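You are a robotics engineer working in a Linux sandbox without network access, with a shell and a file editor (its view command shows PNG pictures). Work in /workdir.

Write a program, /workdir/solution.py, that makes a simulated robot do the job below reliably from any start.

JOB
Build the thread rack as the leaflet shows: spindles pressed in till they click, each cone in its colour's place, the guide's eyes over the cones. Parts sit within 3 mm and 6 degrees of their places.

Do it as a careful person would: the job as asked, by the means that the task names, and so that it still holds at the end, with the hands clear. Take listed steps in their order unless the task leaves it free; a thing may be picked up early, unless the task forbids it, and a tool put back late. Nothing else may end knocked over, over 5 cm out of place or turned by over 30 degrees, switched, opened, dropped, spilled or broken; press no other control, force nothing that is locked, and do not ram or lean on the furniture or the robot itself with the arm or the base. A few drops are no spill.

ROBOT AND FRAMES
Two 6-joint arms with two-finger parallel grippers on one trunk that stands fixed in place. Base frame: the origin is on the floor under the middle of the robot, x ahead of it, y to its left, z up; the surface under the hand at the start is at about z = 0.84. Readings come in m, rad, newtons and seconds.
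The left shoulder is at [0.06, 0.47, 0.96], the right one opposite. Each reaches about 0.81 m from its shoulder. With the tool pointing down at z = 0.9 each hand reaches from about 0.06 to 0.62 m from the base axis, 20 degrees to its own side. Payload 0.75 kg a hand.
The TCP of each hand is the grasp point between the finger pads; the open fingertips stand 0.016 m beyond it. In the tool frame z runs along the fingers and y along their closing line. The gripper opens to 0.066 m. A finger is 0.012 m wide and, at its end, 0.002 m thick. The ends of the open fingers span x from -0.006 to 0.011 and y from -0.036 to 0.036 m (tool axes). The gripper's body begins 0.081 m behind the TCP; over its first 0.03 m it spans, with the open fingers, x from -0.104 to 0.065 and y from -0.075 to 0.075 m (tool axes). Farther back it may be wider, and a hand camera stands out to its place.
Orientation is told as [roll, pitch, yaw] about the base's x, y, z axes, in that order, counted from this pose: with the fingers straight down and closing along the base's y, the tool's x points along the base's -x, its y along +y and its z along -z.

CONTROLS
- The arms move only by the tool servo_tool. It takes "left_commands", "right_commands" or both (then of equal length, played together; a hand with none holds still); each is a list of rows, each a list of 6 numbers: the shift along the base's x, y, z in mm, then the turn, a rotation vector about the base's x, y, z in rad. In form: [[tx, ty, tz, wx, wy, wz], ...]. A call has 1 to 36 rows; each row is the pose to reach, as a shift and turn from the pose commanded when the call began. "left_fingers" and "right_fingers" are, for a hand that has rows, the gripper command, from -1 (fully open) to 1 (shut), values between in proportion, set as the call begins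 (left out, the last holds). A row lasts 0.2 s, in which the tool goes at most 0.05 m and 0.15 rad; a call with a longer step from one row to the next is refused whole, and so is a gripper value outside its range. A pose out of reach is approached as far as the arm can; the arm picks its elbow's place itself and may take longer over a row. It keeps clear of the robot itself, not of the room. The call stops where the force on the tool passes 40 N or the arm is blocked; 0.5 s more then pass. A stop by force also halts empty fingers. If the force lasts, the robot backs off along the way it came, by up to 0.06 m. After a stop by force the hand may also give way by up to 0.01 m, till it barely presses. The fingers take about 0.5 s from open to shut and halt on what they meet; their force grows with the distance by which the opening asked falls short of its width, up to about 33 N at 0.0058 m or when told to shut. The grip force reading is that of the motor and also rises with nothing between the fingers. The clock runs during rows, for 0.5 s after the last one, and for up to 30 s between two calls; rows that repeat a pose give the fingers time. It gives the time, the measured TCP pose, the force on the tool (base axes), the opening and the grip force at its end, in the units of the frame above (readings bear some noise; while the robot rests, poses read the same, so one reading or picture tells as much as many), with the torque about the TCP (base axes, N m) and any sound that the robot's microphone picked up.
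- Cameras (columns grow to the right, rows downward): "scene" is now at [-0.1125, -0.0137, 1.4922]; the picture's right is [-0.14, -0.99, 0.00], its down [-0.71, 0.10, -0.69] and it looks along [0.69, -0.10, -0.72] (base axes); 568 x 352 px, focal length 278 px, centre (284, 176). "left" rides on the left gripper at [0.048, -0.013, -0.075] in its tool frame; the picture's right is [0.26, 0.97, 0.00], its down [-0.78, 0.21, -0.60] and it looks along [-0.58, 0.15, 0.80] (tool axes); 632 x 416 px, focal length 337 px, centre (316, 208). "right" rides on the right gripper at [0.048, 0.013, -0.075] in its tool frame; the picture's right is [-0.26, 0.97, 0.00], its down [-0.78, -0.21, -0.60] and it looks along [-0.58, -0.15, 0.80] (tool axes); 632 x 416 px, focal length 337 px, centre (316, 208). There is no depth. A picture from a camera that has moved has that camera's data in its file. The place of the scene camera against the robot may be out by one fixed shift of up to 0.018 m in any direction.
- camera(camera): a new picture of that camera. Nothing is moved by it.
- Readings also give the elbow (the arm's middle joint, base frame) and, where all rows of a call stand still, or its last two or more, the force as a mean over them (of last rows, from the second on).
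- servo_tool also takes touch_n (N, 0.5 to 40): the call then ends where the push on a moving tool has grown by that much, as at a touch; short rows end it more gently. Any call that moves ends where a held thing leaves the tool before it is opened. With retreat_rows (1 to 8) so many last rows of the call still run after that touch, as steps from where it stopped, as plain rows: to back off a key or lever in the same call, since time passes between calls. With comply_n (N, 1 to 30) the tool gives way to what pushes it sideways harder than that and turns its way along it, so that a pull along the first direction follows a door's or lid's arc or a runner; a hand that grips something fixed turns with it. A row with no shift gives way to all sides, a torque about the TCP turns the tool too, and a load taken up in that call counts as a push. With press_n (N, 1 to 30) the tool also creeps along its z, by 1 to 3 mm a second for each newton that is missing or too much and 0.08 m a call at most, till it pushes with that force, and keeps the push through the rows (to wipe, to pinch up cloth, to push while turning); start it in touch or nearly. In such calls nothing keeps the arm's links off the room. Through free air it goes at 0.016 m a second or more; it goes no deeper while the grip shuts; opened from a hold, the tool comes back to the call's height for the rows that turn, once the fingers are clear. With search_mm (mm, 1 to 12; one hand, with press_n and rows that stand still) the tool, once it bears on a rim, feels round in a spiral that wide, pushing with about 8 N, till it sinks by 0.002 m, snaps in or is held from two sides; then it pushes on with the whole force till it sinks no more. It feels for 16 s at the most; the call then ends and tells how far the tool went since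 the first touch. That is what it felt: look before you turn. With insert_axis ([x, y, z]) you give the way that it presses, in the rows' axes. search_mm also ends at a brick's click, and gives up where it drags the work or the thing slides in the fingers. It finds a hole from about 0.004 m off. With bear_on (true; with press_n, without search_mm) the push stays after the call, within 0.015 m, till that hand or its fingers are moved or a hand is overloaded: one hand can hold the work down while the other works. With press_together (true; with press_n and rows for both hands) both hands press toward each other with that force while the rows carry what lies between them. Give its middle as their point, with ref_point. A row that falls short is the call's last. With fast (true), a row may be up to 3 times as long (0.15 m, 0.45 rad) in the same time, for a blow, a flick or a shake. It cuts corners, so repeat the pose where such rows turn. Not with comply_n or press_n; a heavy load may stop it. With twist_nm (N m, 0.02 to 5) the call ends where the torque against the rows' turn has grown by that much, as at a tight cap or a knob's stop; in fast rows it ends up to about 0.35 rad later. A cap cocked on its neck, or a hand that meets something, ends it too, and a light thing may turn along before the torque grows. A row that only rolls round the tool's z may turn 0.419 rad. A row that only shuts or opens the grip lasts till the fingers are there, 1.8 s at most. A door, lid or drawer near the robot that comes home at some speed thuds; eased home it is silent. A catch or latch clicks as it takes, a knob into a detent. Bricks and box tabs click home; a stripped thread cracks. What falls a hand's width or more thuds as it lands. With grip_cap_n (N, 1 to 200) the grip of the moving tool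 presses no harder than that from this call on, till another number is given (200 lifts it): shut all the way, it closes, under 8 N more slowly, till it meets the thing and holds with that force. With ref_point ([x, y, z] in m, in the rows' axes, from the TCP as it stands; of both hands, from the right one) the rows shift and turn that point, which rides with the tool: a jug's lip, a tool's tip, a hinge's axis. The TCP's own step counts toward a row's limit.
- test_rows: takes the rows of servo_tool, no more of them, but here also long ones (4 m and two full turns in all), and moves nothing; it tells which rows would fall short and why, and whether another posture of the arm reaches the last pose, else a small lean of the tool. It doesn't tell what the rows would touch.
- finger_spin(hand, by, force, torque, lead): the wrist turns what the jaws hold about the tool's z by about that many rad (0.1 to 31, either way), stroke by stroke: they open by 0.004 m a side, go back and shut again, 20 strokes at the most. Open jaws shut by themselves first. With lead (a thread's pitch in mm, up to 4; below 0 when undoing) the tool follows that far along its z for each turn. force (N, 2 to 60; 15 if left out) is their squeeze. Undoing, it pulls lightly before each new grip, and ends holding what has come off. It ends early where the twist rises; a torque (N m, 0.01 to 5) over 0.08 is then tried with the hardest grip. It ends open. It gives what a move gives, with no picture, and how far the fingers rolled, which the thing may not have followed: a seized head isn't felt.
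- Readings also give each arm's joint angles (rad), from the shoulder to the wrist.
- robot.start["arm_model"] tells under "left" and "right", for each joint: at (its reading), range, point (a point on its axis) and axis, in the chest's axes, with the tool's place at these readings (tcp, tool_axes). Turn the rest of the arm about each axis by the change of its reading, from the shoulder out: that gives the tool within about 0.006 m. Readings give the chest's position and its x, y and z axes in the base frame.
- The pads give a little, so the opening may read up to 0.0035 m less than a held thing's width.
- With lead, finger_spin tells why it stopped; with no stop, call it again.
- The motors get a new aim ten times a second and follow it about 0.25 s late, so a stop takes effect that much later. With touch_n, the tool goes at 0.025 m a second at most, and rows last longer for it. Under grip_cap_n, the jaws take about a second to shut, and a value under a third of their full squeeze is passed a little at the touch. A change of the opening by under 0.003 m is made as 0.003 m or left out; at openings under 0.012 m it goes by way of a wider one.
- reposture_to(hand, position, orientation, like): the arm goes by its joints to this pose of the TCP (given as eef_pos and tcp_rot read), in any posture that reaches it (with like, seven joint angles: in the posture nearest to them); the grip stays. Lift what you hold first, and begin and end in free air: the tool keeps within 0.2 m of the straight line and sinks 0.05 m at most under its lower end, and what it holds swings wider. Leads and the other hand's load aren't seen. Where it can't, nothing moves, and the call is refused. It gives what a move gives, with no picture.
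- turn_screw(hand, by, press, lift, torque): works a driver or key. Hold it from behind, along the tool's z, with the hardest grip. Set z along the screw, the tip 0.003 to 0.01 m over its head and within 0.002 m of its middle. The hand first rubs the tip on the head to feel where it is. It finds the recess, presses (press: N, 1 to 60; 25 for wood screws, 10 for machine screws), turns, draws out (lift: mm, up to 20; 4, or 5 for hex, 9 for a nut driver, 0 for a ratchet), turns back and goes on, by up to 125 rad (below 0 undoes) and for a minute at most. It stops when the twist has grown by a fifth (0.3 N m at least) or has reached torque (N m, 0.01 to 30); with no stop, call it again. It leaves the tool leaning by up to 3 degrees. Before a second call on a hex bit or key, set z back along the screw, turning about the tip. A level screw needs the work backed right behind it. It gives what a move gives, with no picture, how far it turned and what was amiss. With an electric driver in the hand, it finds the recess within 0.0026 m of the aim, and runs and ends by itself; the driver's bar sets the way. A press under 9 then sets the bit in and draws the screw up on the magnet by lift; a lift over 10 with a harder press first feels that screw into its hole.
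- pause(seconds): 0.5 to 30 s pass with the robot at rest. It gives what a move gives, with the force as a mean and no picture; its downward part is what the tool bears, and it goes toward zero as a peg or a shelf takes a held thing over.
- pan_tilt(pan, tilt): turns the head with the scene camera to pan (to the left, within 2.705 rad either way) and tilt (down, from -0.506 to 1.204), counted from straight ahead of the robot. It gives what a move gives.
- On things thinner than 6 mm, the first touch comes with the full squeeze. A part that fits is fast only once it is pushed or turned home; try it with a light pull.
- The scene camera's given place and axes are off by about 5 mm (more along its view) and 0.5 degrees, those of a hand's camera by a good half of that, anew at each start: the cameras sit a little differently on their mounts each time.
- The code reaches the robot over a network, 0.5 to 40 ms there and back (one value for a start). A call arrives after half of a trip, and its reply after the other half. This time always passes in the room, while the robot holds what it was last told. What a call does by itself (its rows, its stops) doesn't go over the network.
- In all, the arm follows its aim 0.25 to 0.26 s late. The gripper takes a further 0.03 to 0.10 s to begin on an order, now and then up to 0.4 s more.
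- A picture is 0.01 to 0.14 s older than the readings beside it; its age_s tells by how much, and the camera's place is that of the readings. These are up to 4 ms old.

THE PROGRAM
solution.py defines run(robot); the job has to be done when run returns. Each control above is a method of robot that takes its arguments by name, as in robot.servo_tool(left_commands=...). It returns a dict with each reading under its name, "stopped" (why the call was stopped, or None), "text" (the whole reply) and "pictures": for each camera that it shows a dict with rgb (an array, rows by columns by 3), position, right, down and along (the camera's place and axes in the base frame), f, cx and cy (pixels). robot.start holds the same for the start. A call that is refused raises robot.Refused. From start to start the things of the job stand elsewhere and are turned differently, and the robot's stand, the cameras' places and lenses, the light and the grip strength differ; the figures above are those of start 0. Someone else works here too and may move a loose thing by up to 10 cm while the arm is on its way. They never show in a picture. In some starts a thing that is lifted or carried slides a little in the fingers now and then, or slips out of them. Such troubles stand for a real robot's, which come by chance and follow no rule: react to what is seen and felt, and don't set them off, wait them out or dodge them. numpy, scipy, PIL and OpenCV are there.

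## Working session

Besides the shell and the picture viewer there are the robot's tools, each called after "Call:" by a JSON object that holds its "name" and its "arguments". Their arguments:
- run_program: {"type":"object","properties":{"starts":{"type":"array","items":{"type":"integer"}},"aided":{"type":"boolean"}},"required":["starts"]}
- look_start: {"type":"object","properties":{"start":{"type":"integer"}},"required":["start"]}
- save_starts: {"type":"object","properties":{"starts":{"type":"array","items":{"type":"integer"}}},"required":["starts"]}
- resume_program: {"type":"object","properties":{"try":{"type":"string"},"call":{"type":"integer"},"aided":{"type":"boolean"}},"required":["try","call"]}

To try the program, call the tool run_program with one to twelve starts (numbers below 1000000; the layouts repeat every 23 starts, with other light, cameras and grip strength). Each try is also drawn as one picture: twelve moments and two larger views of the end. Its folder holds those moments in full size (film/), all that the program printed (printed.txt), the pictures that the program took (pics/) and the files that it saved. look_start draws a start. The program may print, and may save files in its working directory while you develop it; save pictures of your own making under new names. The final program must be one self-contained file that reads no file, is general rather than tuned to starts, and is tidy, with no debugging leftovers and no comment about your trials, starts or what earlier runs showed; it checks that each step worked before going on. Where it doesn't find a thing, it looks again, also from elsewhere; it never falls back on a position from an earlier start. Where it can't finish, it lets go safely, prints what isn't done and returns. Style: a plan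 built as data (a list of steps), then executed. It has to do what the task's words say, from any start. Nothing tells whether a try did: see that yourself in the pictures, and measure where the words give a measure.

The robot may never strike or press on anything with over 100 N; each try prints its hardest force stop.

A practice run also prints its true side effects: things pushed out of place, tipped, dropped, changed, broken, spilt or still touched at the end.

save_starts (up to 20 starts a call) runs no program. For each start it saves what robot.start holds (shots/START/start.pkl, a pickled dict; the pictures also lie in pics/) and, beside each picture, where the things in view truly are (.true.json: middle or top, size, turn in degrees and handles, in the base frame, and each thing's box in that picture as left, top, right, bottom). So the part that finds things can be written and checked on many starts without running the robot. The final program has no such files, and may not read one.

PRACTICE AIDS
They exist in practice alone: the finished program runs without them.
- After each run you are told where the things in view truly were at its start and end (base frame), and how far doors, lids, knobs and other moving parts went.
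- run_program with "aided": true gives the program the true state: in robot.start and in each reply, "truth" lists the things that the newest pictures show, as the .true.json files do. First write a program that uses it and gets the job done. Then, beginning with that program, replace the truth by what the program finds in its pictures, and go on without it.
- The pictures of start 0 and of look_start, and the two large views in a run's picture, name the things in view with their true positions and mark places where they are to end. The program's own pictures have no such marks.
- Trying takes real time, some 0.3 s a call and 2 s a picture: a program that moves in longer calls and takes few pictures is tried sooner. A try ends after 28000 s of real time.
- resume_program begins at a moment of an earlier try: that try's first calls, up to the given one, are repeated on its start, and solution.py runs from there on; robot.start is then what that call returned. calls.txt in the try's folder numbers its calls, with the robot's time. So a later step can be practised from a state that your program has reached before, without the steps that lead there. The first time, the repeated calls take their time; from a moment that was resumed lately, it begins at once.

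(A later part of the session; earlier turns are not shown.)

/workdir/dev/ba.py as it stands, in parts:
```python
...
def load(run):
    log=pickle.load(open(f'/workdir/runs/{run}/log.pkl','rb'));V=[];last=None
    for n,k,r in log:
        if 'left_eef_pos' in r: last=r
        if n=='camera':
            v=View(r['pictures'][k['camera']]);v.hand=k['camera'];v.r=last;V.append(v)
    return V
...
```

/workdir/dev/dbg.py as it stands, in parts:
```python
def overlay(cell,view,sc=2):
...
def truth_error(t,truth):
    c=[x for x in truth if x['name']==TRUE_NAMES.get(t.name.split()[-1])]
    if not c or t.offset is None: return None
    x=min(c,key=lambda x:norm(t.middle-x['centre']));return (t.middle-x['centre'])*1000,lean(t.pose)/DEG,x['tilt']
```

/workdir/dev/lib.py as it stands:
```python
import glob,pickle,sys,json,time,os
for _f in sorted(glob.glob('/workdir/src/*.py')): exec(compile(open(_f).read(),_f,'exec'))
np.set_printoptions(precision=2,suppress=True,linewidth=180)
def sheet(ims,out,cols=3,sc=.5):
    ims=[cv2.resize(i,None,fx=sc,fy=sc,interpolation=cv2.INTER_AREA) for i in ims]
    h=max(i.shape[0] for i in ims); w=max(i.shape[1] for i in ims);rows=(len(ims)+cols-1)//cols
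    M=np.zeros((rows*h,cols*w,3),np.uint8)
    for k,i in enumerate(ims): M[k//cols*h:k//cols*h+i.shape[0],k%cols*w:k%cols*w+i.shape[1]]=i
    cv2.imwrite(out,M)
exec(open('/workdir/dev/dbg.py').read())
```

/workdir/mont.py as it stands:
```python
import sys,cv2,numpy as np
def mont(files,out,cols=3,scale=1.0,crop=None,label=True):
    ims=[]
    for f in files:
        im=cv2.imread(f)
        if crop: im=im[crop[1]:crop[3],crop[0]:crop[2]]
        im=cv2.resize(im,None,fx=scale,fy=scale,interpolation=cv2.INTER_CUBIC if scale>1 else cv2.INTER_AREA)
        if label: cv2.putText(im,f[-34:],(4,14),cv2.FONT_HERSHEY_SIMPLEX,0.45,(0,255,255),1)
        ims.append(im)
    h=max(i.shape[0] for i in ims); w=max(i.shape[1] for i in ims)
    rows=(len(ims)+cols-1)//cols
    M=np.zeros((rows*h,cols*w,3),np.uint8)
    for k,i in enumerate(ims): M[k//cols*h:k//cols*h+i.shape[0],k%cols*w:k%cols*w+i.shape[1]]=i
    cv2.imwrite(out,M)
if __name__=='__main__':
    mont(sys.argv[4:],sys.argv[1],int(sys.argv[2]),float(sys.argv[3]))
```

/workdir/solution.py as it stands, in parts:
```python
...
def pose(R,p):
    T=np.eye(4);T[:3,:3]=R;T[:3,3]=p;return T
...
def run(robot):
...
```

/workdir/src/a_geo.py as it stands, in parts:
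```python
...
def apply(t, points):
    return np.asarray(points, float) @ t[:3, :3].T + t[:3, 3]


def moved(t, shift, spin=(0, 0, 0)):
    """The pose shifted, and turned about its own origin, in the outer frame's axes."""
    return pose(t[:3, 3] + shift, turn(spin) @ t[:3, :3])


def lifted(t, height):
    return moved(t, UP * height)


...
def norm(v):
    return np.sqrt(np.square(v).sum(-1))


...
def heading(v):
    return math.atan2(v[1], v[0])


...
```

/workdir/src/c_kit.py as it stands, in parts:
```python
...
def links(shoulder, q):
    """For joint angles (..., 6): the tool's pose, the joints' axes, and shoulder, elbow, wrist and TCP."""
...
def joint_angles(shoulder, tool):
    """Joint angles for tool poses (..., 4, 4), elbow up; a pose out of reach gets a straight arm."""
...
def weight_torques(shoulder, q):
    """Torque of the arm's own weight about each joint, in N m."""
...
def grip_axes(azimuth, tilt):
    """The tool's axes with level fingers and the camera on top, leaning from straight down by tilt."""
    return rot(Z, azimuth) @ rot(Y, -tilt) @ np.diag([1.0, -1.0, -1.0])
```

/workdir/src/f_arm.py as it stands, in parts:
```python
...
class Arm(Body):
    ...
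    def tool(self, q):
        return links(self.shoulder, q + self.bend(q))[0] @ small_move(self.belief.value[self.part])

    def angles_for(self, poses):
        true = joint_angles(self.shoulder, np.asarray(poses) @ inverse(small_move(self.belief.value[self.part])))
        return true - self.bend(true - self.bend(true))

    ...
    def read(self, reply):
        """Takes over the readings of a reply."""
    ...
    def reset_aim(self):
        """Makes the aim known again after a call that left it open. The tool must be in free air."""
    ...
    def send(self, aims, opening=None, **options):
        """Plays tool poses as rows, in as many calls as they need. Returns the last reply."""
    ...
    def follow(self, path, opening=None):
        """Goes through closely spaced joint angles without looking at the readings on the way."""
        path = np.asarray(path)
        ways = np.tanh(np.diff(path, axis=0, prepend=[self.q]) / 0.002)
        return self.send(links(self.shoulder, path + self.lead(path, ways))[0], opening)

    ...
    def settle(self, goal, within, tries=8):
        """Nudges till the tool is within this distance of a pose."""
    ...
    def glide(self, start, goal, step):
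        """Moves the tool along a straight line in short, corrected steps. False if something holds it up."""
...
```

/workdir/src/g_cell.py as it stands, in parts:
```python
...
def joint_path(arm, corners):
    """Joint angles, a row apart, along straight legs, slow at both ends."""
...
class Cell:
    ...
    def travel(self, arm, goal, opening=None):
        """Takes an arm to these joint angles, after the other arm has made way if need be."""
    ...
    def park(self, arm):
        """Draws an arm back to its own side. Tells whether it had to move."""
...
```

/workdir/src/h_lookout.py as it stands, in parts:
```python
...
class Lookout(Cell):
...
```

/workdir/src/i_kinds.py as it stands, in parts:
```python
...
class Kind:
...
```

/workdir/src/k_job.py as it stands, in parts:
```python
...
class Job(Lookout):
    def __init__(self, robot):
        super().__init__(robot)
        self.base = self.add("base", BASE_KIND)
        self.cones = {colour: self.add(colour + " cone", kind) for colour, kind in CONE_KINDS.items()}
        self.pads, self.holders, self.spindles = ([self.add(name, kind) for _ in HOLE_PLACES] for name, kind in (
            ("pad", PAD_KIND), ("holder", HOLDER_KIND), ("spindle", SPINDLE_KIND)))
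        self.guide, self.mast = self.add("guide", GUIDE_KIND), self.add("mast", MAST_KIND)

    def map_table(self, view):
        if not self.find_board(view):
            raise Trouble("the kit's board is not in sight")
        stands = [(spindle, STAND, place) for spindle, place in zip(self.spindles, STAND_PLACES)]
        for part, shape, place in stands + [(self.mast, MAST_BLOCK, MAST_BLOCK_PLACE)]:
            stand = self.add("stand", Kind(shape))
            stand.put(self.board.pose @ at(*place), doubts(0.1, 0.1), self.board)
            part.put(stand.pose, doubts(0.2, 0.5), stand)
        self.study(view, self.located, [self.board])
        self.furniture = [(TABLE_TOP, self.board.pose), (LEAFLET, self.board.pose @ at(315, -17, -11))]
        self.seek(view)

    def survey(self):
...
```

```bash
cd /workdir; cat > dev/hooks.py <<'EOF'

# ---- dev hooks ----
import pickle,time,traceback,os,base64,zlib
np.set_printoptions(precision=1,suppress=True,linewidth=220)
DETAIL=[];SAVE=True;OUT='.'
def note(*a): DETAIL.append(' '.join(map(str,a)))
class Log:
    def __init__(s,robot):
        s.robot=robot;s.start=robot.start;s.Refused=robot.Refused;s.log=[];s.add('start',{},robot.start)
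    def add(s,n,k,r):
        if 'left_eef_pos' in r: s.last=r
        if r.get('truth'): s.truth={**getattr(s,'truth',{}),'now':r['truth']}
        r=dict(r)
        if SAVE: r['pictures']={c:{**p,'rgb':cv2.imencode('.png',p['rgb'])[1]} for c,p in (r.get('pictures') or {}).items()}
        s.log.append((n,k,r))
    def __getattr__(s,n):
        def f(**k):
            r=getattr(s.robot,n)(**k);s.add(n,k,r)
            extra=[l for l in r['text'].split('\n') if l and not l.startswith(('left','right','chest','head','t:','truth'))] if n!='camera' else []
            extra=[l for l in extra if not l.startswith('Played') or len(l)>60]
            if extra and n not in('reposture_to','pan_tilt'): note('   #%d'%(len(s.log)-1),n,{a:b for a,b in k.items() if 'commands' not in a},' | '.join(extra)[:400])
            return r
        return f
def terr(job,t):
    e=truth_error(t,getattr(job.robot,'truth',{}).get('now',[]))
    return '' if e is None or norm(e[0])>60 else str(e[0].round().astype(int)).replace('  ',' ').replace('[ ','[')
_look=Lookout.look
def look(self,arm=None,*a,**k):
    t0=time.time();before=[t.offset is not None for t in self.things]
    v=_look(self,arm,*a,**k);n=len(self.robot.log)-1
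    note('#%d look %s %.1fs'%(n,arm.name if arm else 'head',time.time()-t0),' '.join('%s%d/%d%s'%(t.name[:3],100*v.sights[t][0],v.sights[t][1],terr(self,t) if ERRS else '') for t in self.things+self.fingers if v.sights.get(t,(0,0))[1]>=12 and t.name!='stand'),
         'LOST:' if any(t.offset is None for t in self.things) else '',*[t.name for t in self.things if t.offset is None])
    cv2.imwrite(OUT+'/o%04d.jpg'%n,overlay(self,v),[1,88])
    return v
Lookout.look=look
ERRS=True
def dump_state(job):
    bodies=[job.head]+job.things+job.fingers+[a.camera for a in job.arms];allb=bodies+job.arms
    ix=lambda b:None if b is None else allb.index(b)
    return dict(v=job.belief.value.copy(),c=job.belief.cov.copy(),b=[(b.offset,ix(b.parent),getattr(b,'confirmed',0)) for b in bodies],
      a=[(a.q,a.aim,a.extra_lead.copy(),ix(a.held),a.width) for a in job.arms],f=[p for _,p in job.furniture])
def load_state(job,s):
    bodies=[job.head]+job.things+job.fingers+[a.camera for a in job.arms];allb=bodies+job.arms
    ob=lambda i:None if i is None else allb[i]
    job.belief.value,job.belief.cov=s['v'].copy(),s['c'].copy()
    for b,(o,p,c) in zip(bodies,s['b']): b.offset,b.parent,b.confirmed=o,ob(p),c
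    for a,(q,aim,e,h,w) in zip(job.arms,s['a']): a.q,a.aim,a.extra_lead,a.held,a.width=q,aim,e.copy(),ob(h),w
    job.furniture=list(zip([TABLE_TOP,LEAFLET],s['f']))
STATES={}
def mark(job,label):
    n=len(job.robot.log)-1;STATES[n]=(label,dump_state(job));note('== call',n,'t=%.0f'%job.robot.last['t'],label)
def dev_run(robot,body):
    L=Log(robot);t0=time.time()
    try: body(L)
    except Exception: print(traceback.format_exc()[-1500:])
    finally:
        print('calls',len(L.log),'pics',sum(n=='camera' for n,_,_ in L.log),'t',L.last['t'],'real %.0f'%(time.time()-t0))
        open(OUT+'/detail.txt','w').write('\n'.join(DETAIL)+'\n')
        if SAVE: pickle.dump(L.log,open('log.pkl','wb'));pickle.dump(STATES,open('states.pkl','wb'))
EOF
cat > build.py <<'EOF'
#!/usr/bin/env python3
"""build.py [experiment.py [run call]] : final build, or dev build with hooks and an experiment"""
import glob,sys,pickle,base64,zlib
s=''.join(open(f).read().rstrip('\n')+'\n\n\n' for f in sorted(glob.glob('/workdir/src/*.py'))).rstrip('\n')+'\n'
if len(sys.argv)>1:
    s+=open('/workdir/dev/dbg.py').read()+open('/workdir/dev/hooks.py').read()
    st=None
    if len(sys.argv)>2:
        st=pickle.load(open(glob.glob(f'/workdir/runs/{sys.argv[2]}*/states.pkl')[0],'rb'))[int(sys.argv[3])]
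    s+='RESUME=pickle.loads(zlib.decompress(base64.b64decode(%r)))\n'%base64.b64encode(zlib.compress(pickle.dumps(st)))
    s+=open('/workdir/dev/'+sys.argv[1]).read()+'\ndef run(robot): dev_run(robot,body)\n'
open('/workdir/solution.py','w').write(s);compile(s,'solution.py','exec');print(s.count('\n'),'lines')
EOF
chmod +x build.py; cd src; python3 - <<'EOF'
s=open('k_job.py').read()
s=s.replace('''"mast", MAST_KIND)

''','''"mast", MAST_KIND)
        self.stands = [self.add("stand", Kind(shape)) for shape in (STAND, STAND, STAND, MAST_BLOCK)]

''')
s=s.replace('''        stands = [(spindle, STAND, place) for spindle, place in zip(self.spindles, STAND_PLACES)]
        for part, shape, place in stands + [(self.mast, MAST_BLOCK, MAST_BLOCK_PLACE)]:
            stand = self.add("stand", Kind(shape))
''','''        for stand, part, place in zip(self.stands, self.spindles + [self.mast], STAND_PLACES + [MAST_BLOCK_PLACE]):
''')
open('k_job.py','w').write(s)
EOF
cd ..; cat > dev/x1.py <<'EOF'
_nudge=Arm.nudge
def nudge(self,q):
    s=self.q;goal=self.tool(q);r=_nudge(self,q)
    note('     nudge want',(q-s)*1000,'miss',(self.q-q)*1000,'mm',gap(goal,self.pose)[:3]*1000,'F',self.force)
    return r
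Arm.nudge=nudge
def body(robot):
    j=Job(robot);j.survey();mark(j,'surveyed');j.look()
    for a in j.arms: note(a.name,j.belief.value[a.errors].reshape(3,6)*1000,j.belief.value[a.camera.part]*1000)
    print(' '.join(t.name[:3]+('?' if t.offset is None else terr(j,t)) for t in j.things if t.name!='stand'))
    a=j.arms[1];p=apply(j.base.pose,[-.022,-.085,.2])
    T=pose(p,grip_axes(heading(p-a.shoulder)+.3,45*DEG))
    j.travel(a,a.angles_for(T));note('after travel',gap(T,a.pose)*1000)
    note('settle',a.settle(T,.4*MM));note('glide',a.glide(T,lifted(T,-.012),2.5*MM));note('glide',a.glide(lifted(T,-.012),lifted(T,-.07),8*MM))
    note('up',a.glide(lifted(T,-.07),lifted(T,-.04),4*MM));j.park(a)
EOF
./build.py x1.py
```

```text
1452 lines
```

Call:
{"name": "run_program", "arguments": {"starts": [0], "aided": true}}

```text
start 0: the program crashed; ended at 0 s after 0 calls; force stops 0; side effects: none; picture: runs/011_start0/film.png
truly, at the start (base frame, m): cone pad middle [0.33, 0.235, 0.855], turned 109.0 degrees; cone holder middle [0.515, -0.251, 0.869], turned -86.0 degrees; cone pad middle [0.39, 0.335, 0.844], turned -67.0 degrees; cone holder middle [0.397, -0.29, 0.869], turned -49.0 degrees; cone pad middle [0.606, 0.165, 0.855], turned 38.0 degrees; cone holder middle [0.622, -0.303, 0.865], turned 106.0 degrees; cone of thread middle [0.555, -0.37, 0.904], turned -90.0 degrees; cone of thread middle [0.321, -0.546, 0.863], turned -173.0 degrees; cone of thread middle [0.46, -0.37, 0.904], turned -90.0 degrees; square mast middle [0.51, 0.235, 0.951], turned -90.0 degrees; thread guide middle [0.374, -0.09, 0.862], turned -90.0 degrees; spindle middle [0.365, 0.09, 0.896], turned -90.0 degrees; spindle middle [0.46, 0.09, 0.896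], turned -90.0 degrees; spindle middle [0.555, 0.09, 0.896], turned -90.0 degrees; thread kit board middle [0.46, -0.09, 0.86], turned -90.0 degrees; thread rack base middle [0.525, -0.09, 0.873], turned -90.0 degrees
truly, at the end (base frame, m): cone pad middle [0.33, 0.235, 0.855], turned 109.0 degrees; cone holder middle [0.515, -0.251, 0.869], turned -86.0 degrees; cone pad middle [0.39, 0.335, 0.844], turned -67.0 degrees; cone holder middle [0.397, -0.29, 0.869], turned -49.0 degrees; cone pad middle [0.606, 0.165, 0.855], turned 38.0 degrees; cone holder middle [0.622, -0.303, 0.865], turned 106.0 degrees; cone of thread middle [0.555, -0.37, 0.904], turned -90.0 degrees; cone of thread middle [0.321, -0.546, 0.863], turned -173.0 degrees; cone of thread middle [0.46, -0.37, 0.904], turned -90.0 degrees; square mast middle [0.51, 0.235, 0.951], turned -90.0 degrees; thread guide middle [0.374, -0.09, 0.862], turned -90.0 degrees; spindle middle [0.365, 0.09, 0.896], turned -90.0 degrees; spindle middle [0.46, 0.09, 0.896], turned -90.0 degrees; spindle middle [0.555, 0.09, 0.896], turned -90.0 degrees; thread kit board middle [0.46, -0.09, 0.86], turned -90.0 degrees; thread rack base middle [0.525, -0.09, 0.873], turned -90.0 degrees
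Traceback (most recent call last):
  File "solution.py", line 1452, in run
    def run(robot): dev_run(robot,body)
                    ~~~~~~~^^^^^^^^^^^^
  File "solution.py", line 1428, in dev_run
    L=Log(robot);t0=time.time()
  File "solution.py", line 1384, in __init__
    s.robot=robot;s.start=robot.start;s.Refused=robot.Refused;s.log=[];s.add('start',{},robot.start)
                                                                       ~~~~~^^^^^^^^^^^^^^^^^^^^^^^^
  File "solution.py", line 1387, in add
    if r.get('truth'): s.truth={**getattr(s,'truth',{}),'now':r['truth']}
                               ^^^^^^^^^^^^^^^^^^^^^^^^^^^^^^^^^^^^^^^^^^
TypeError: 'function' object is not a mapping
```

```bash
cd /workdir; sed -i "s/s.robot=robot;s.start=robot.start;/s.truth={};s.robot=robot;s.start=robot.start;/; s/s.truth={\*\*getattr(s,'truth',{}),'now':r\['truth'\]}/s.truth={'now':r['truth']}/" dev/hooks.py; ./build.py x1.py
```

```text
1452 lines
```

Call:
{"name": "run_program", "arguments": {"starts": [0], "aided": true}}

```text
start 0: the program ran to its end; ended at 80 s after 59 calls; force stops 0; side effects: none; picture: runs/012_start0/film.png
truly, at the start (base frame, m): cone pad middle [0.33, 0.235, 0.855], turned 109.0 degrees; cone holder middle [0.515, -0.251, 0.869], turned -86.0 degrees; cone pad middle [0.39, 0.335, 0.844], turned -67.0 degrees; cone holder middle [0.397, -0.29, 0.869], turned -49.0 degrees; cone pad middle [0.606, 0.165, 0.855], turned 38.0 degrees; cone holder middle [0.622, -0.303, 0.865], turned 106.0 degrees; cone of thread middle [0.555, -0.37, 0.904], turned -90.0 degrees; cone of thread middle [0.321, -0.546, 0.863], turned -173.0 degrees; cone of thread middle [0.46, -0.37, 0.904], turned -90.0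 degrees; square mast middle [0.51, 0.235, 0.951], turned -90.0 degrees; thread guide middle [0.374, -0.09, 0.862], turned -90.0 degrees; spindle middle [0.365, 0.09, 0.896], turned -90.0 degrees; spindle middle [0.46, 0.09, 0.896], turned -90.0 degrees; spindle middle [0.555, 0.09, 0.896], turned -90.0 degrees; thread kit board middle [0.46, -0.09, 0.86], turned -90.0 degrees; thread rack base middle [0.525, -0.09, 0.873], turned -90.0 degrees
truly, at the end (base frame, m): cone pad middle [0.33, 0.235, 0.855], turned 109.0 degrees; cone holder middle [0.515, -0.251, 0.869], turned -86.0 degrees; cone pad middle [0.39, 0.335, 0.844], turned -67.0 degrees; cone holder middle [0.397, -0.29, 0.869], turned -49.0 degrees; cone pad middle [0.606, 0.165, 0.855], turned 38.0 degrees; cone holder middle [0.622, -0.303, 0.865], turned 106.0 degrees; cone of thread middle [0.555, -0.37, 0.904], turned -90.0 degrees; cone of thread middle [0.321, -0.546, 0.863], turned -173.0 degrees; cone of thread middle [0.46, -0.37, 0.904], turned -90.0 degrees; square mast middle [0.51, 0.235, 0.951], turned -90.0 degrees; thread guide middle [0.374, -0.09, 0.862], turned -90.0 degrees; spindle middle [0.365, 0.09, 0.896], turned -90.0 degrees; spindle middle [0.555, 0.09, 0.896], turned -90.0 degrees; thread kit board middle [0.46, -0.09, 0.86], turned -90.0 degrees; thread rack base middle [0.525, -0.09, 0.873], turned -90.0 degrees; leaflet middle [0.779, -0.107, 0.973], turned -90.0 degrees
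boa bas[4 0 0] red[4 0 0] yel[4 0 0] blu[4 -1 0] pad[4 0 0] pad[4 0 0] pad[4 0 0] hol[4 0 0] hol[4 0 0] hol[4 0 0] spi[4 0 0] spi spi[4 0 0] gui[4 0 0] mas[4 0 0]
calls 60 pics 8 t 79.6 real 62
```

```bash
cd /workdir/runs/012_start0; cut -c1-330 detail.txt; python3 ../../mont.py ../../v/a.png 3 0.5 o*.jpg
```

```text
#11 look left 1.0s boa84/62 bas92/355[1 -4 0] pad89/41[2 -3 0] pad95/58[1 -3 0] spi83/72[1 -3 0] spi69/76[1 -3 0] spi75/87[1 -4 0] gui88/26[1 -3 0] mas82/37[1 -3 0] fin89/76 fin95/74 
#13 look left 0.8s boa96/93 bas99/14 pad94/106[1 -2 0] pad93/95[1 -2 0] pad84/62[2 -3 -1] spi88/43[1 -2 0] spi78/52[1 -3 0] gui94/23[0 -2 0] mas94/131[1 -2 0] fin97/76 fin94/74 
#15 look left 0.8s boa88/75 bas95/427[1 -3 0] red91/118[0 -4 0] blu82/85[0 -4 0] pad90/105[3 -3 0] hol96/92[1 -4 0] hol96/120[0 -3 0] hol72/93[1 -4 0] spi71/72[2 -2 0] spi83/75[2 -3 0] gui72/252[1 -3 0] fin98/76 fin96/74 
#17 look right 0.8s boa95/70 red97/79[3 -2 0] yel79/196[3 -1 0] blu93/235[3 -2 0] hol87/76[3 -2 0] hol96/134[3 -1 0] hol92/145[3 -2 0] fin93/74 fin98/76 
#19 look right 0.6s boa99/51 yel94/143[4 0 0] fin89/74 fin95/76 
#21 look right 0.9s boa95/33 bas94/340[4 0 0] red94/46[4 0 0] blu98/34[4 0 0] hol88/139[4 0 0] hol97/137[4 0 0] gui81/299[4 0 0] fin93/74 fin97/76 
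== call 21 t=46 surveyed
#22 look head 0.9s boa95/127 bas93/129[4 0 0] red91/65[4 0 0] yel85/119[4 0 0] blu90/108[4 -1 0] pad92/33[4 0 0] pad90/54[4 0 0] hol96/41[4 0 0] hol95/49[4 0 0] hol82/35[4 0 0] gui93/164[4 0 0] mas92/28[4 0 0] 
left [[  7.2   3.1   1.5 -14.8 -16.3 -10. ]
 [  0.   -1.5   0.   13.8   5.3   0. ]
 [  0.    0.    0.    1.5   0.5   0. ]] [-0.8 -3.5 -0.3  3.6  3.4 -5.4]
right [[ -5.9   5.4   0.6   7.2 -16.7 -19.3]
 [  0.   -0.8  -0.   -5.4  -2.    0. ]
 [  0.    0.    0.   -0.6  -0.7   0.1]] [ 0.4  1.1 -0.3  1.7 -0.4  0.2]
after travel [ 0.7  0.   2.7 -0.3 -5.1 -0.1]
     nudge want [-0.1  1.3  6.   4.7 -2.4 -2.9] miss [ 3.   1.7  0.7  5.5 -2.8  1.7] mm [-0.7  2.  -0.6] F [-0.5  0.8  2.5]
     nudge want [-3.  -1.7 -0.7 -5.5  2.8 -1.8] miss [ 1.2  0.2 -7.2 -9.1  7.3  5.5] mm [0.1 0.1 1.6] F [ 0.5  2.  -2.6]
     nudge want [-1.2 -0.2  7.2  9.1 -7.3 -5.6] miss [-0.4 -1.3  6.9 -6.1 -8.1  0.8] mm [ 0.4 -1.4 -1.7] F [4.1 2.5 1.5]
     nudge want [ 0.4  1.3 -6.9  6.2  8.1 -0.9] miss [  0.1  -0.8   7.7   4.1 -11.1   3. ] mm [ 0.2 -0.1 -1.4] F [-1.4 -0.9  0.8]
     nudge want [-0.1  0.8 -7.7 -4.1 11.1 -3. ] miss [-0.4 -1.5  5.2  2.4 -4.4 -0.2] mm [-0.3 -0.4 -0.8] F [-5.5 -2.4 -2.5]
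     nudge want [ 0.4  1.5 -5.2 -2.4  4.4  0.2] miss [ 0.3 -1.4 -0.1  1.   0.9 -0.7] mm [-0.4  0.2  0.7] F [-5.7 -2.6 -2.2]
     nudge want [-0.3  1.4  0.1 -1.  -0.9  0.7] miss [ 2.1  6.1 -2.1 -2.9  2.7  3.6] mm [-0.1  1.  -2.8] F [-5.6 -2.3 -1.6]
     nudge want [-2.1 -6.1  2.1  2.9 -2.7 -3.6] miss [-2.1 -0.5 -1.9 -0.7  3.8 -5.9] mm [ 0.3 -0.9  0.6] F [ 4.6  2.4 -1.1]
settle False
     nudge want [  2.1   2.    8.1   4.7 -10.7   0.7] miss [-2.2  3.4 -6.9  7.7  4.  -2. ] mm [1.1 0.5 1.1] F [0.5 0.4 2.9]
     nudge want [ 2.2 -3.4  6.9 -7.7 -4.   2. ] miss [-0.1  0.8 -1.4 -2.6 -1.8  3. ] mm [ 0.7 -0.1  0.2] F [7.  2.7 0.5]
     nudge want [ 0.1  0.8  7.4  6.7 -5.1 -8.3] miss [ 0.5 -1.7 -3.6 -2.6  6.2  4.9] mm [-0.6  0.2  1.6] F [0.5 0.4 2.6]
     nudge want [-0.5  1.7  3.6  2.6 -6.2 -4.9] miss [ -5.7  -0.4   6.1   8.6  -3.3 -14.2] mm [ 0.7 -2.2 -1.5] F [0.6 0.6 2.8]
     nudge want [ 5.7  0.4 -6.1 -8.6  3.3 14.2] miss [ -0.1  -0.7 -11.2  -1.7  11.9  -2.4] mm [0.  0.7 3.7] F [-5.8 -3.5 -1.3]
glide False
     nudge want [  0.1  11.2  46.2  28.1 -52.5 -31.1] miss [ 0.8  3.   2.7 -1.4 -5.4  2.7] mm [ 0.4  0.1 -2.2] F [0.5 0.  3. ]
     nudge want [-0.8 -3.  -2.6  1.4  5.4 -2.8] miss [-0.7 -4.  -2.4  1.1  5.1 -7.8] mm [-0.5 -0.1  2.6] F [ 0.2  0.3 -3.4]
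     nudge want [ 0.7  4.   2.4 -1.1 -5.1  7.8] miss [ -0.3  -3.8  13.8   3.6 -11.9  -4. ] mm [-0.9 -1.3 -2.3] F [ 0.4 -0.1  2.1]
     nudge want [  0.3   9.8   2.9  11.   -8.1 -14. ] miss [-1.4 -3.5  3.5  6.7  3.2 -9.4] mm [-1.3 -0.4  0.4] F [0.3 0.3 1.8]
     nudge want [  1.4  10.1  12.6   8.8 -23.   -9.6] miss [-0.5  4.1 -6.5 -1.8  7.3  1.8] mm [ 0.5  0.4 -0.3] F [0.9 0.  2.5]
     nudge want [  0.5   2.9  22.   18.4 -26.8 -21.8] miss [ 0.1  1.5 -4.6 -7.   5.9  8.2] mm [ 0.2 -0.   0.1] F [-0.2  0.1  2.6]
     nudge want [ -0.1   6.   19.4  24.7 -25.1 -29.3] miss [ -0.2  -2.6   4.7  11.4  -5.7 -10.4] mm [-0.4  0.3  0.6] F [0.6 0.5 3.1]
     nudge want [  0.2  10.6   9.5   7.6 -13.3 -12. ] miss [-0.5 -1.6  3.1  0.5 -3.2 -2.5] mm [-0.  -0.6 -0.1] F [-1.3 -1.5  0.7]
     nudge want [  0.5  10.1  10.6  19.9 -15.4 -21.2] miss [  3.3   3.5  -5.  -11.3   0.4  14.9] mm [ 0.4  1.2 -0.4] F [-0.8 -1.   1.9]
     nudge want [ -3.3   5.5  18.1  33.1 -18.7 -40. ] miss [  0.1   0.2   1.9  14.3  -3.1 -16.4] mm [-0.2  0.9  0.1] F [-0.6 -0.6  1.6]
glide True
     nudge want [ -0.1  -4.9  -8.6 -25.8  12.5  29.5] miss [ 0.3 -2.2 -4.1 -7.   6.6  5.4] mm [-0.2  0.1  1.8] F [ 1.5 -0.5 -4.1]
     nudge want [-0.3  2.2  4.1  7.1 -6.6 -5.4] miss [ 0.2  4.  -3.  -3.3  3.2  4.5] mm [ 0.2  0.3 -1.4] F [-3.1 -0.5  1.1]
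     nudge want [-0.2 -8.6 -3.9 -7.8  6.3  8.2] miss [  0.1  -3.1  -0.6 -10.   -0.2  14.9] mm [ 0.3 -0.7  1.4] F [ 2.8  1.8 -2. ]
     nudge want [ -0.1   3.1   0.6  10.    0.2 -14.9] miss [ 0.1 -1.8 -1.4  5.9 -3.8 -5.4] mm [0.8 0.6 2.2] F [-0.1  0.5  1.6]
     nudge want [-0.1  1.8  1.4 -5.9  3.8  5.4] miss [ 0.  -1.6  2.   9.5 -3.9 -6.7] mm [-0.   0.5  0.9] F [0.5 0.1 2.2]
     nudge want [ -0.   -2.9  -9.  -20.2  13.5  19.1] miss [0.  2.9 3.3 0.1 0.3 2.1] mm [-0.7 -0.3 -2.9] F [ 1.2 -0.2 -3.6]
     nudge want [-0.  -2.9 -3.3 -0.1 -0.3 -2.1] miss [ 0.3 -0.7  0.8  2.5  1.1  1.9] mm [-0.5  0.3  0.1] F [ 0.5  1.  -2.7]
     nudge want [ -0.3  -3.6  -7.9 -12.8   8.6  10.1] miss [ 0.6 -1.8 -0.6 -1.8  0.6 -0.1] mm [-0.2  0.1  1. ] F [ 0.9  0.1 -3.8]
     nudge want [-0.6 -2.4 -6.7 -8.1  9.2 11.7] miss [-0.4  1.7 -0.3  0.9 -0.1 -4.9] mm [ 0.2 -0.  -0.7] F [ 0.1 -0.2 -4.9]
     nudge want [  0.4  -5.7  -7.2 -10.5  10.   16.2] miss [ 0.1  0.2  2.5  8.3 -2.3 -9. ] mm [-0.4  0.5 -0.4] F [ 1.   0.6 -3.9]
     nudge want [ -0.1  -4.1 -10.1 -17.5  12.3  20. ] miss [ 0.1 -1.6 -1.6 -4.4  2.3  8.2] mm [-0.  -0.2  1.1] F [ 0.3  0.8 -3.9]
     nudge want [-0.1 -2.2 -6.1 -4.6  7.7  2.5] miss [ 0.1  1.1 -0.8 -3.3 -1.7  2.7] mm [ 0.6 -0.2 -0.3] F [-0.2  1.2 -3.9]
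up True
```

View /workdir/v/a.png

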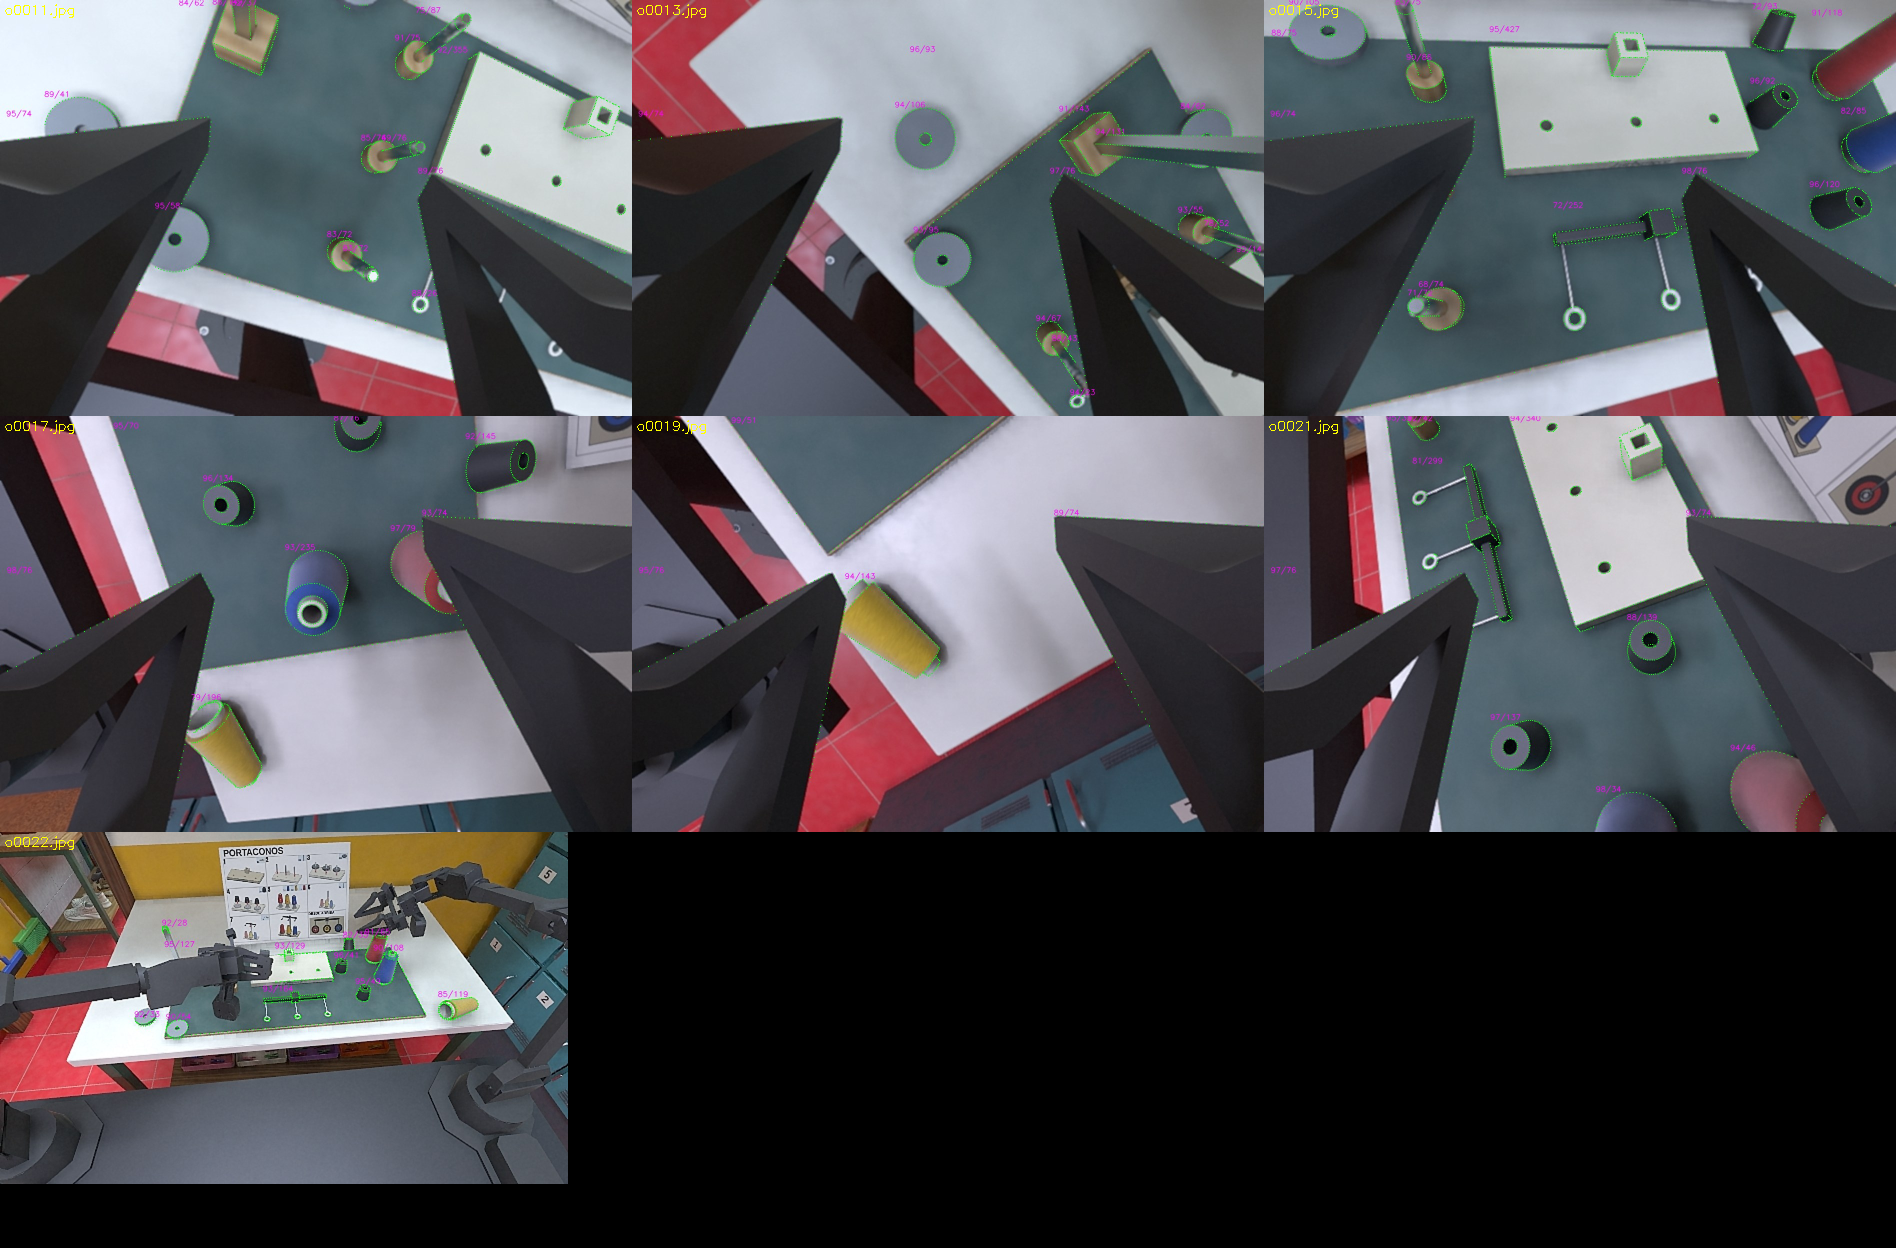

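```bash
cd /workdir/dev; cat > aims.py <<'EOF'
exec(open('/workdir/dev/lib.py').read())
def aims(run,h):
    L=pickle.load(open(glob.glob(f'/workdir/runs/{run}*/log.pkl')[0],'rb'));sh=SHOULDER*[1,SIDES[h],1];A=None;out=[]
    def T(p,o): return pose(p,Rotation.from_euler('xyz',o).as_matrix()@TOOL_DOWN)
    for i,(n,k,r) in enumerate(L):
        if n=='reposture_to' and k['hand']==h: A=T(k['position'],k['orientation'])
        elif n=='servo_tool' and h+'_commands' in k:
            row=np.array(k[h+'_commands'][-1]);A=moved(A,row[:3]*MM,row[3:])
        else: continue
        out.append((i,joint_angles(sh,A),joint_angles(sh,T(r[h+'_eef_pos'],r[h+'_tcp_rot'])),np.delete(r[h+'_joint angles'],2),r['t'],len(k.get(h+'_commands',[]))))
    return out
if __name__=='__main__':
    o=aims(sys.argv[1],sys.argv[2]);np.set_printoptions(formatter={'float':lambda x:'%5.0f'%x})
    for a,b in zip(o,o[1:]): print(b[0],'%.1f'%b[4],b[5],'daim',(b[1]-a[1])*1e3,'dq',(b[2]-a[2])*1e3,'q-aim',(b[2]-b[1])*1e3)
    np.set_printoptions(formatter=None);print(o[-2][2],weight_torques(SHOULDER*[1,SIDES[sys.argv[2]],1],o[-2][2]))
EOF
python3 aims.py 012 right
```

```text
5 10.2 10 daim [    0   167  -590    -0   430    -1] dq [    1   151  -579     0   428    -2] q-aim [    1     2    23     0    -5    -2]
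6 14.9 21 daim [-1187  -823   970    -0 -1160    -2] dq [-1175  -812   948   -12 -1143     8] q-aim [   13    13     1   -11    12     8]
16 39.6 17 daim [  529   758  -478   264   665   902] dq [  511   751  -465   270   653   886] q-aim [   -5     6    14    -6     0    -8]
18 42.6 10 daim [ -626  -265   382   164   -53  -213] dq [ -614  -244   366   158   -52  -197] q-aim [    8    27    -2   -11     1     8]
20 45.8 12 daim [  504   227    78   580  -367   -74] dq [  487   206    88   581  -367   -85] q-aim [   -9     6     7   -10     1    -3]
23 50.2 15 daim [  388   -73   -59  -575  -527  1033] dq [  393   -54   -54  -563  -520  1031] q-aim [   -5    25    12     1     8    -4]
24 51.0 1 daim [   -5    21    16    12    -2    -7] dq [    3     3     7    10    -5    -1] q-aim [    3     7     3    -1     4     2]
25 51.7 1 daim [   -5   -27   -20   -10    10    -0] dq [   -2    -2    -8   -15    10     4] q-aim [    6    33    15    -5     5     6]
26 52.4 1 daim [   -1    13    19     6    -8    -5] dq [   -2    -1    14     3   -15    -5] q-aim [    6    19     9    -8    -3     6]
27 53.1 1 daim [    6    13   -14     5     2     5] dq [    0     0     1    10    -3     2] q-aim [    0     6    24    -3    -8     3]
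28 53.8 1 daim [    0     1    -6    -4     6    -5] dq [   -1    -1    -3    -2     7    -3] q-aim [   -0     5    27     0    -7     5]
29 54.5 1 daim [    5     1    -4    -2     3     5] dq [    1     0    -5    -1     5    -1] q-aim [   -5     4    26     1    -5    -0]
30 55.2 1 daim [   -5     2     9     1    -3    -0] dq [    2     7    -2    -4     2     4] q-aim [    3     9    15    -4    -1     4]
31 56.0 1 daim [   -5   -30     9     2    -2    -5] dq [   -4    -7     0     2     1   -10] q-aim [    4    33     6    -4     3    -0]
32 56.7 1 daim [   10    27     9     5   -10     2] dq [   -0     5     1    12    -7    -1] q-aim [   -7    11    -1     4     6    -4]
33 57.4 1 daim [    3   -25     6    -5    -3    -0] dq [    2    -3     6   -10    -6     5] q-aim [   -8    34    -2    -2     3     1]
34 58.1 1 daim [   -6    24     7     3    -5    -8] dq [    1    -1     4     4     1    -3] q-aim [   -1     9    -5    -1    10     6]
35 58.8 1 daim [   -6     1     3     2    -6    -4] dq [   -6     1    10    11    -9   -19] q-aim [   -2     9     2     9     7   -10]
36 59.5 1 daim [   12     0   -31     1    15    10] dq [    6    -0   -17   -10    15    12] q-aim [   -8     8    15    -3     6    -7]
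37 60.2 1 daim [   -8    14    59    31   -53   -43] dq [    1    14    49    27   -58   -28] q-aim [    1     9     5    -8     2     8]
38 60.9 1 daim [   -5   -27   -20    -4    10     4] dq [   -1    -7    -5     3    10   -11] q-aim [    4    29    19    -1     2    -7]
39 61.8 1 daim [   10    25    18     0    -6     6] dq [    0     0    16     2   -17     4] q-aim [   -5     4    18     2    -9    -9]
40 62.5 1 daim [   -5    10    11    20   -14   -30] dq [   -1     6     6    18    -5   -23] q-aim [   -2     1    13    -1     0    -2]
41 63.2 1 daim [    5     9    13    10   -22   -13] dq [    1    14     6     7   -16    -8] q-aim [   -6     5     6    -4     7     3]
42 63.9 1 daim [    0     4    21    18   -25   -21] dq [    1     4    17    11   -21   -14] q-aim [   -6     6     3   -10    11    11]
43 64.6 1 daim [   -5     6    19    23   -24   -27] dq [   -0     3    24    36   -31   -40] q-aim [   -1     3     9     3     4    -2]
44 65.3 1 daim [    0    10    11    13   -14   -16] dq [   -0     9    13     8   -16   -14] q-aim [   -1     2    11    -2     2     0]
45 66.1 1 daim [    5    10    11    20   -16   -22] dq [    4    14     6     9   -15    -6] q-aim [   -2     6     5   -14     3    16]
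46 66.9 1 daim [  -10     6    17    28   -19   -31] dq [   -3     6    20    47   -22   -56] q-aim [    5     6     8     6    -0   -10]
47 67.6 1 daim [    4   -30   -20   -24    11    28] dq [    0    -7   -13   -33    19    35] q-aim [    1    28    15    -3     8    -3]
48 68.3 1 daim [    0    25    11     6     1    -9] dq [   -0     6     1     4    -3    -1] q-aim [    1     9     5    -6     4     5]
49 69.2 1 daim [    0   -28   -15   -12     4    17] dq [   -0   -12    -4   -18     6    23] q-aim [    1    26    15   -12     6    11]
50 70.0 1 daim [    0    20    12     3     2    -9] dq [   -0     1    -1    16    -4   -20] q-aim [    1     7     3     1     1    -0]
51 70.7 1 daim [    0     1     1     3    -2     3] dq [   -0     0     3     4    -0    -1] q-aim [    1     6     5     2     2    -5]
52 71.4 1 daim [    0   -24   -19   -17    14    18] dq [    0     0    -6   -20    14    21] q-aim [    1    29    19    -2     2    -2]
53 72.1 1 daim [    0    -3    -3    -1    -1    -3] dq [    0    -4    -3     2     1    -0] q-aim [    1    29    19     1     4     1]
54 72.8 1 daim [    0    -4    -8   -10    10    14] dq [    0    -5    -9   -15     9    10] q-aim [    1    27    18    -4     3    -2]
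55 73.5 1 daim [   -4    -3    -7    -8     9    12] dq [   -1    -1    -7    -7     9     7] q-aim [    4    29    18    -2     3    -7]
56 74.2 1 daim [    4    -5    -7   -10    10    15] dq [    1    -6    -5    -2     8     7] q-aim [    1    29    21     6     0   -15]
57 75.0 1 daim [    0    -4   -10   -15    12    17] dq [   -0    -6   -12   -22    15    28] q-aim [    1    27    19    -1     3    -4]
58 75.7 1 daim [    0    -2    -7    -5     8     1] dq [    0    -1    -7    -8     6     5] q-aim [    1    29    18    -3     1     0]
59 79.6 17 daim [ -789  -673   -27    -1   397     3] dq [ -789  -687   -34     7   398    -4] q-aim [    0    15    11     5     2    -6]
[0.49 0.19 1.68 0.51 0.6  2.42] [ 0.    5.45  3.22 -0.14  0.27 -0.  ]
```

```bash
cd /workdir/dev; cat > a2.py <<'EOF'
from aims import *
o=aims('012','right');np.set_printoptions(formatter={'float':lambda x:'%5.1f'%x})
sh=SHOULDER*[1,-1,1]
for b in o[6:36]: print(b[0],'qT-qJ',(b[2]-b[3])*1e3,'qJ-aim',(b[3]-b[1])*1e3,'pose gap',gap(links(sh,b[3])[0],links(sh,b[2])[0])*1e3)
EOF
python3 a2.py
```

```text
23 qT-qJ [  0.3  -0.9   0.3  -0.5   0.6   0.4] qJ-aim [ -5.2  26.0  11.3   1.8   7.4  -4.6] pose gap [ -0.3  -0.0   0.3  -0.2  -0.0   0.4]
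24 qT-qJ [  1.2  -0.9  -0.0  -4.3   1.4   4.2] qJ-aim [  1.8   8.2   2.7   3.7   3.1  -2.5] pose gap [ -0.5   0.0   0.1  -2.0   0.7  -0.4]
25 qT-qJ [ -0.6  -0.4   1.1  -0.9  -1.4   1.0] qJ-aim [  6.8  33.6  13.6  -4.3   6.1   4.5] pose gap [  0.2  -0.5  -0.2  -0.2  -0.4  -1.8]
26 qT-qJ [ -0.2  -1.8   3.2   2.1  -0.9  -1.7] qJ-aim [  5.8  20.7   6.2  -9.9  -2.2   7.5] pose gap [ -0.6  -0.2  -0.2   0.7   0.5   0.3]
27 qT-qJ [  0.2  -1.3   2.0   0.3   0.1   2.5] qJ-aim [  0.2   7.6  21.8  -2.8  -8.0   0.9] pose gap [ -0.6  -0.1  -0.1   1.0   2.1  -1.5]
28 qT-qJ [ -0.3  -2.1   2.5  -0.3   0.9  -0.8] qJ-aim [  0.2   7.0  24.8   0.6  -8.0   6.2] pose gap [ -0.6  -0.5  -0.1  -1.1   0.5   0.7]
29 qT-qJ [  0.5  -1.9   2.2   2.2  -0.9  -1.3] qJ-aim [ -5.2   5.8  24.0  -1.4  -4.5   0.8] pose gap [ -0.6   0.2   0.3   1.6  -0.2   0.6]
30 qT-qJ [  2.2  -1.5   0.2  -3.7  -0.1   5.0] qJ-aim [  0.3  10.7  14.8  -0.6  -0.5  -1.2] pose gap [ -0.6   0.5   0.5  -0.4  -0.2  -0.8]
31 qT-qJ [  0.0  -1.1   0.4  -1.4   1.0   2.5] qJ-aim [  3.5  33.7   5.7  -2.6   1.8  -2.9] pose gap [ -0.3  -0.2   0.2  -0.2   0.9  -1.1]
32 qT-qJ [ -0.1  -1.7   0.5  -1.1   1.3   1.2] qJ-aim [ -6.9  13.1  -1.9   4.9   4.7  -5.4] pose gap [ -0.4  -0.3   0.5  -0.3   0.2  -0.2]
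33 qT-qJ [  0.1  -2.3   2.1   0.6   0.6   0.2] qJ-aim [ -7.7  35.9  -4.0  -2.6   2.9   0.7] pose gap [ -0.7  -0.2   0.3   0.5   0.7   0.0]
34 qT-qJ [  0.7  -1.3   0.9  -0.3   1.7   2.8] qJ-aim [ -1.9  10.3  -6.1  -0.2   8.3   2.8] pose gap [ -0.7   0.1   0.1   0.5   2.5  -0.5]
35 qT-qJ [ -0.6  -2.0   1.6   1.9   1.2  -2.3] qJ-aim [ -1.2  10.9  -0.0   6.7   5.3  -7.3] pose gap [ -0.6  -0.3   0.4   0.5   0.3   1.2]
36 qT-qJ [  0.1  -2.3   2.3  -1.4   0.4   0.6] qJ-aim [ -7.7  10.6  12.6  -1.8   5.9  -8.0] pose gap [ -0.6  -0.4   0.1  -1.1   0.0   0.1]
37 qT-qJ [  1.0  -2.2   2.2  -2.7  -1.5   2.3] qJ-aim [ -0.2  10.9   2.3  -4.8   3.3   5.5] pose gap [ -0.5  -0.1   0.2  -0.9  -1.2  -0.7]
38 qT-qJ [  1.5  -2.1   2.2  -0.1  -2.0  -0.3] qJ-aim [  2.8  31.3  17.1  -0.4   4.3  -6.4] pose gap [ -0.6   0.4   0.4   0.4  -1.8   0.8]
39 qT-qJ [  1.8  -1.9   1.4  -2.7  -0.0   3.5] qJ-aim [ -7.2   6.2  16.4   4.6  -9.0 -12.5] pose gap [ -0.8   0.3   0.3  -0.5   0.2  -0.0]
40 qT-qJ [  0.8  -0.7   0.7   3.0   1.1  -2.0] qJ-aim [ -2.6   1.2  12.7  -3.5  -1.0  -0.3] pose gap [ -0.7   0.6   0.1   1.4   1.3   1.9]
41 qT-qJ [  1.7  -0.5  -0.2  -1.9   0.4   4.3] qJ-aim [ -7.4   5.9   6.5  -1.7   6.3  -1.3] pose gap [ -0.5   0.6   0.2   0.4   1.2  -0.6]
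42 qT-qJ [  0.3  -1.0   1.2  -3.5   0.5   4.6] qJ-aim [ -5.8   7.2   1.8  -6.7  10.5   6.2] pose gap [ -0.3  -0.4  -0.2  -1.2   1.5  -1.8]
43 qT-qJ [ -0.1  -1.7   1.4  -0.4  -0.2  -0.1] qJ-aim [ -0.7   4.9   7.2   2.9   4.4  -1.7] pose gap [ -0.3  -0.2   0.3  -0.1  -0.7  -0.0]
44 qT-qJ [ -0.3  -0.7   1.0  -1.3   0.3   2.5] qJ-aim [ -0.7   2.9   9.7  -1.1   1.8  -2.3] pose gap [ -0.2  -0.4  -0.1  -0.2   1.3  -1.5]
45 qT-qJ [ -0.5  -1.1   1.6   1.3   1.3  -1.8] qJ-aim [ -1.7   7.1   3.5 -15.0   1.8  17.3] pose gap [ -0.5  -0.3  -0.1  -0.2   1.1   0.9]
46 qT-qJ [  0.2  -2.4   0.6  -0.2   0.5   2.8] qJ-aim [  4.3   7.9   7.3   6.1  -0.7 -12.5] pose gap [ -0.3  -0.0   1.0   1.8   0.3  -1.4]
47 qT-qJ [  0.4  -1.4   1.8  -2.0   0.6   2.7] qJ-aim [  0.6  29.9  13.1  -1.1   7.0  -5.5] pose gap [ -0.6  -0.2  -0.1  -0.8   1.5  -0.5]
48 qT-qJ [  0.4  -2.3   3.0  -0.3  -2.8  -0.2] qJ-aim [  0.6  11.8   1.6  -5.4   6.5   5.3] pose gap [ -0.3  -0.3   0.3  -0.0  -2.0  -0.8]
49 qT-qJ [  0.3  -1.0   0.5  -2.0   1.3   2.0] qJ-aim [  0.6  26.7  14.7  -9.7   4.8   9.1] pose gap [ -0.4  -0.1   0.1  -0.9   0.9   0.3]
50 qT-qJ [  0.2   0.4  -0.3  -2.1   1.7   2.6] qJ-aim [  0.6   6.5   3.1   3.0  -0.9  -2.8] pose gap [ -0.2  -0.0  -0.3  -1.0   1.9   0.0]
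51 qT-qJ [  0.2  -1.4   1.1   0.5   1.6   1.4] qJ-aim [  0.6   7.1   4.0   1.3   0.7  -5.9] pose gap [ -0.6   0.0   0.2   0.8   2.0  -0.1]
52 qT-qJ [  0.2  -1.4   2.4   1.4  -0.7  -1.4] qJ-aim [  0.6  30.6  16.3  -3.0   3.0  -0.3] pose gap [ -0.6  -0.1  -0.1   0.2   0.2   0.4]
```

```bash
cd /workdir; cat > dev/x2.py <<'EOF'
def body(robot):
    j=Job(robot);a=j.arms[1];a.reset_aim()
    a.follow(joint_path(a,[a.q,a.angles_for(lifted(a.pose,.1))]))
    q=np.array([.49,.05,1.68,.51,.6,2.42]);a.follow(joint_path(a,[a.q,q]))
    aim=joint_angles(a.shoulder,a.aim)
    def go(n=1): a.send([links(a.shoulder,aim)[0]]*n)
    for i in range(6): go()
    for i in range(3): go(5)
    for k in (2,0,1,4):
        for sign in (1,-1):
            for i in range(9): aim[k]+=sign*(.003 if k!=1 else .005);go()
EOF
./build.py x2.py
```

```text
1448 lines
```

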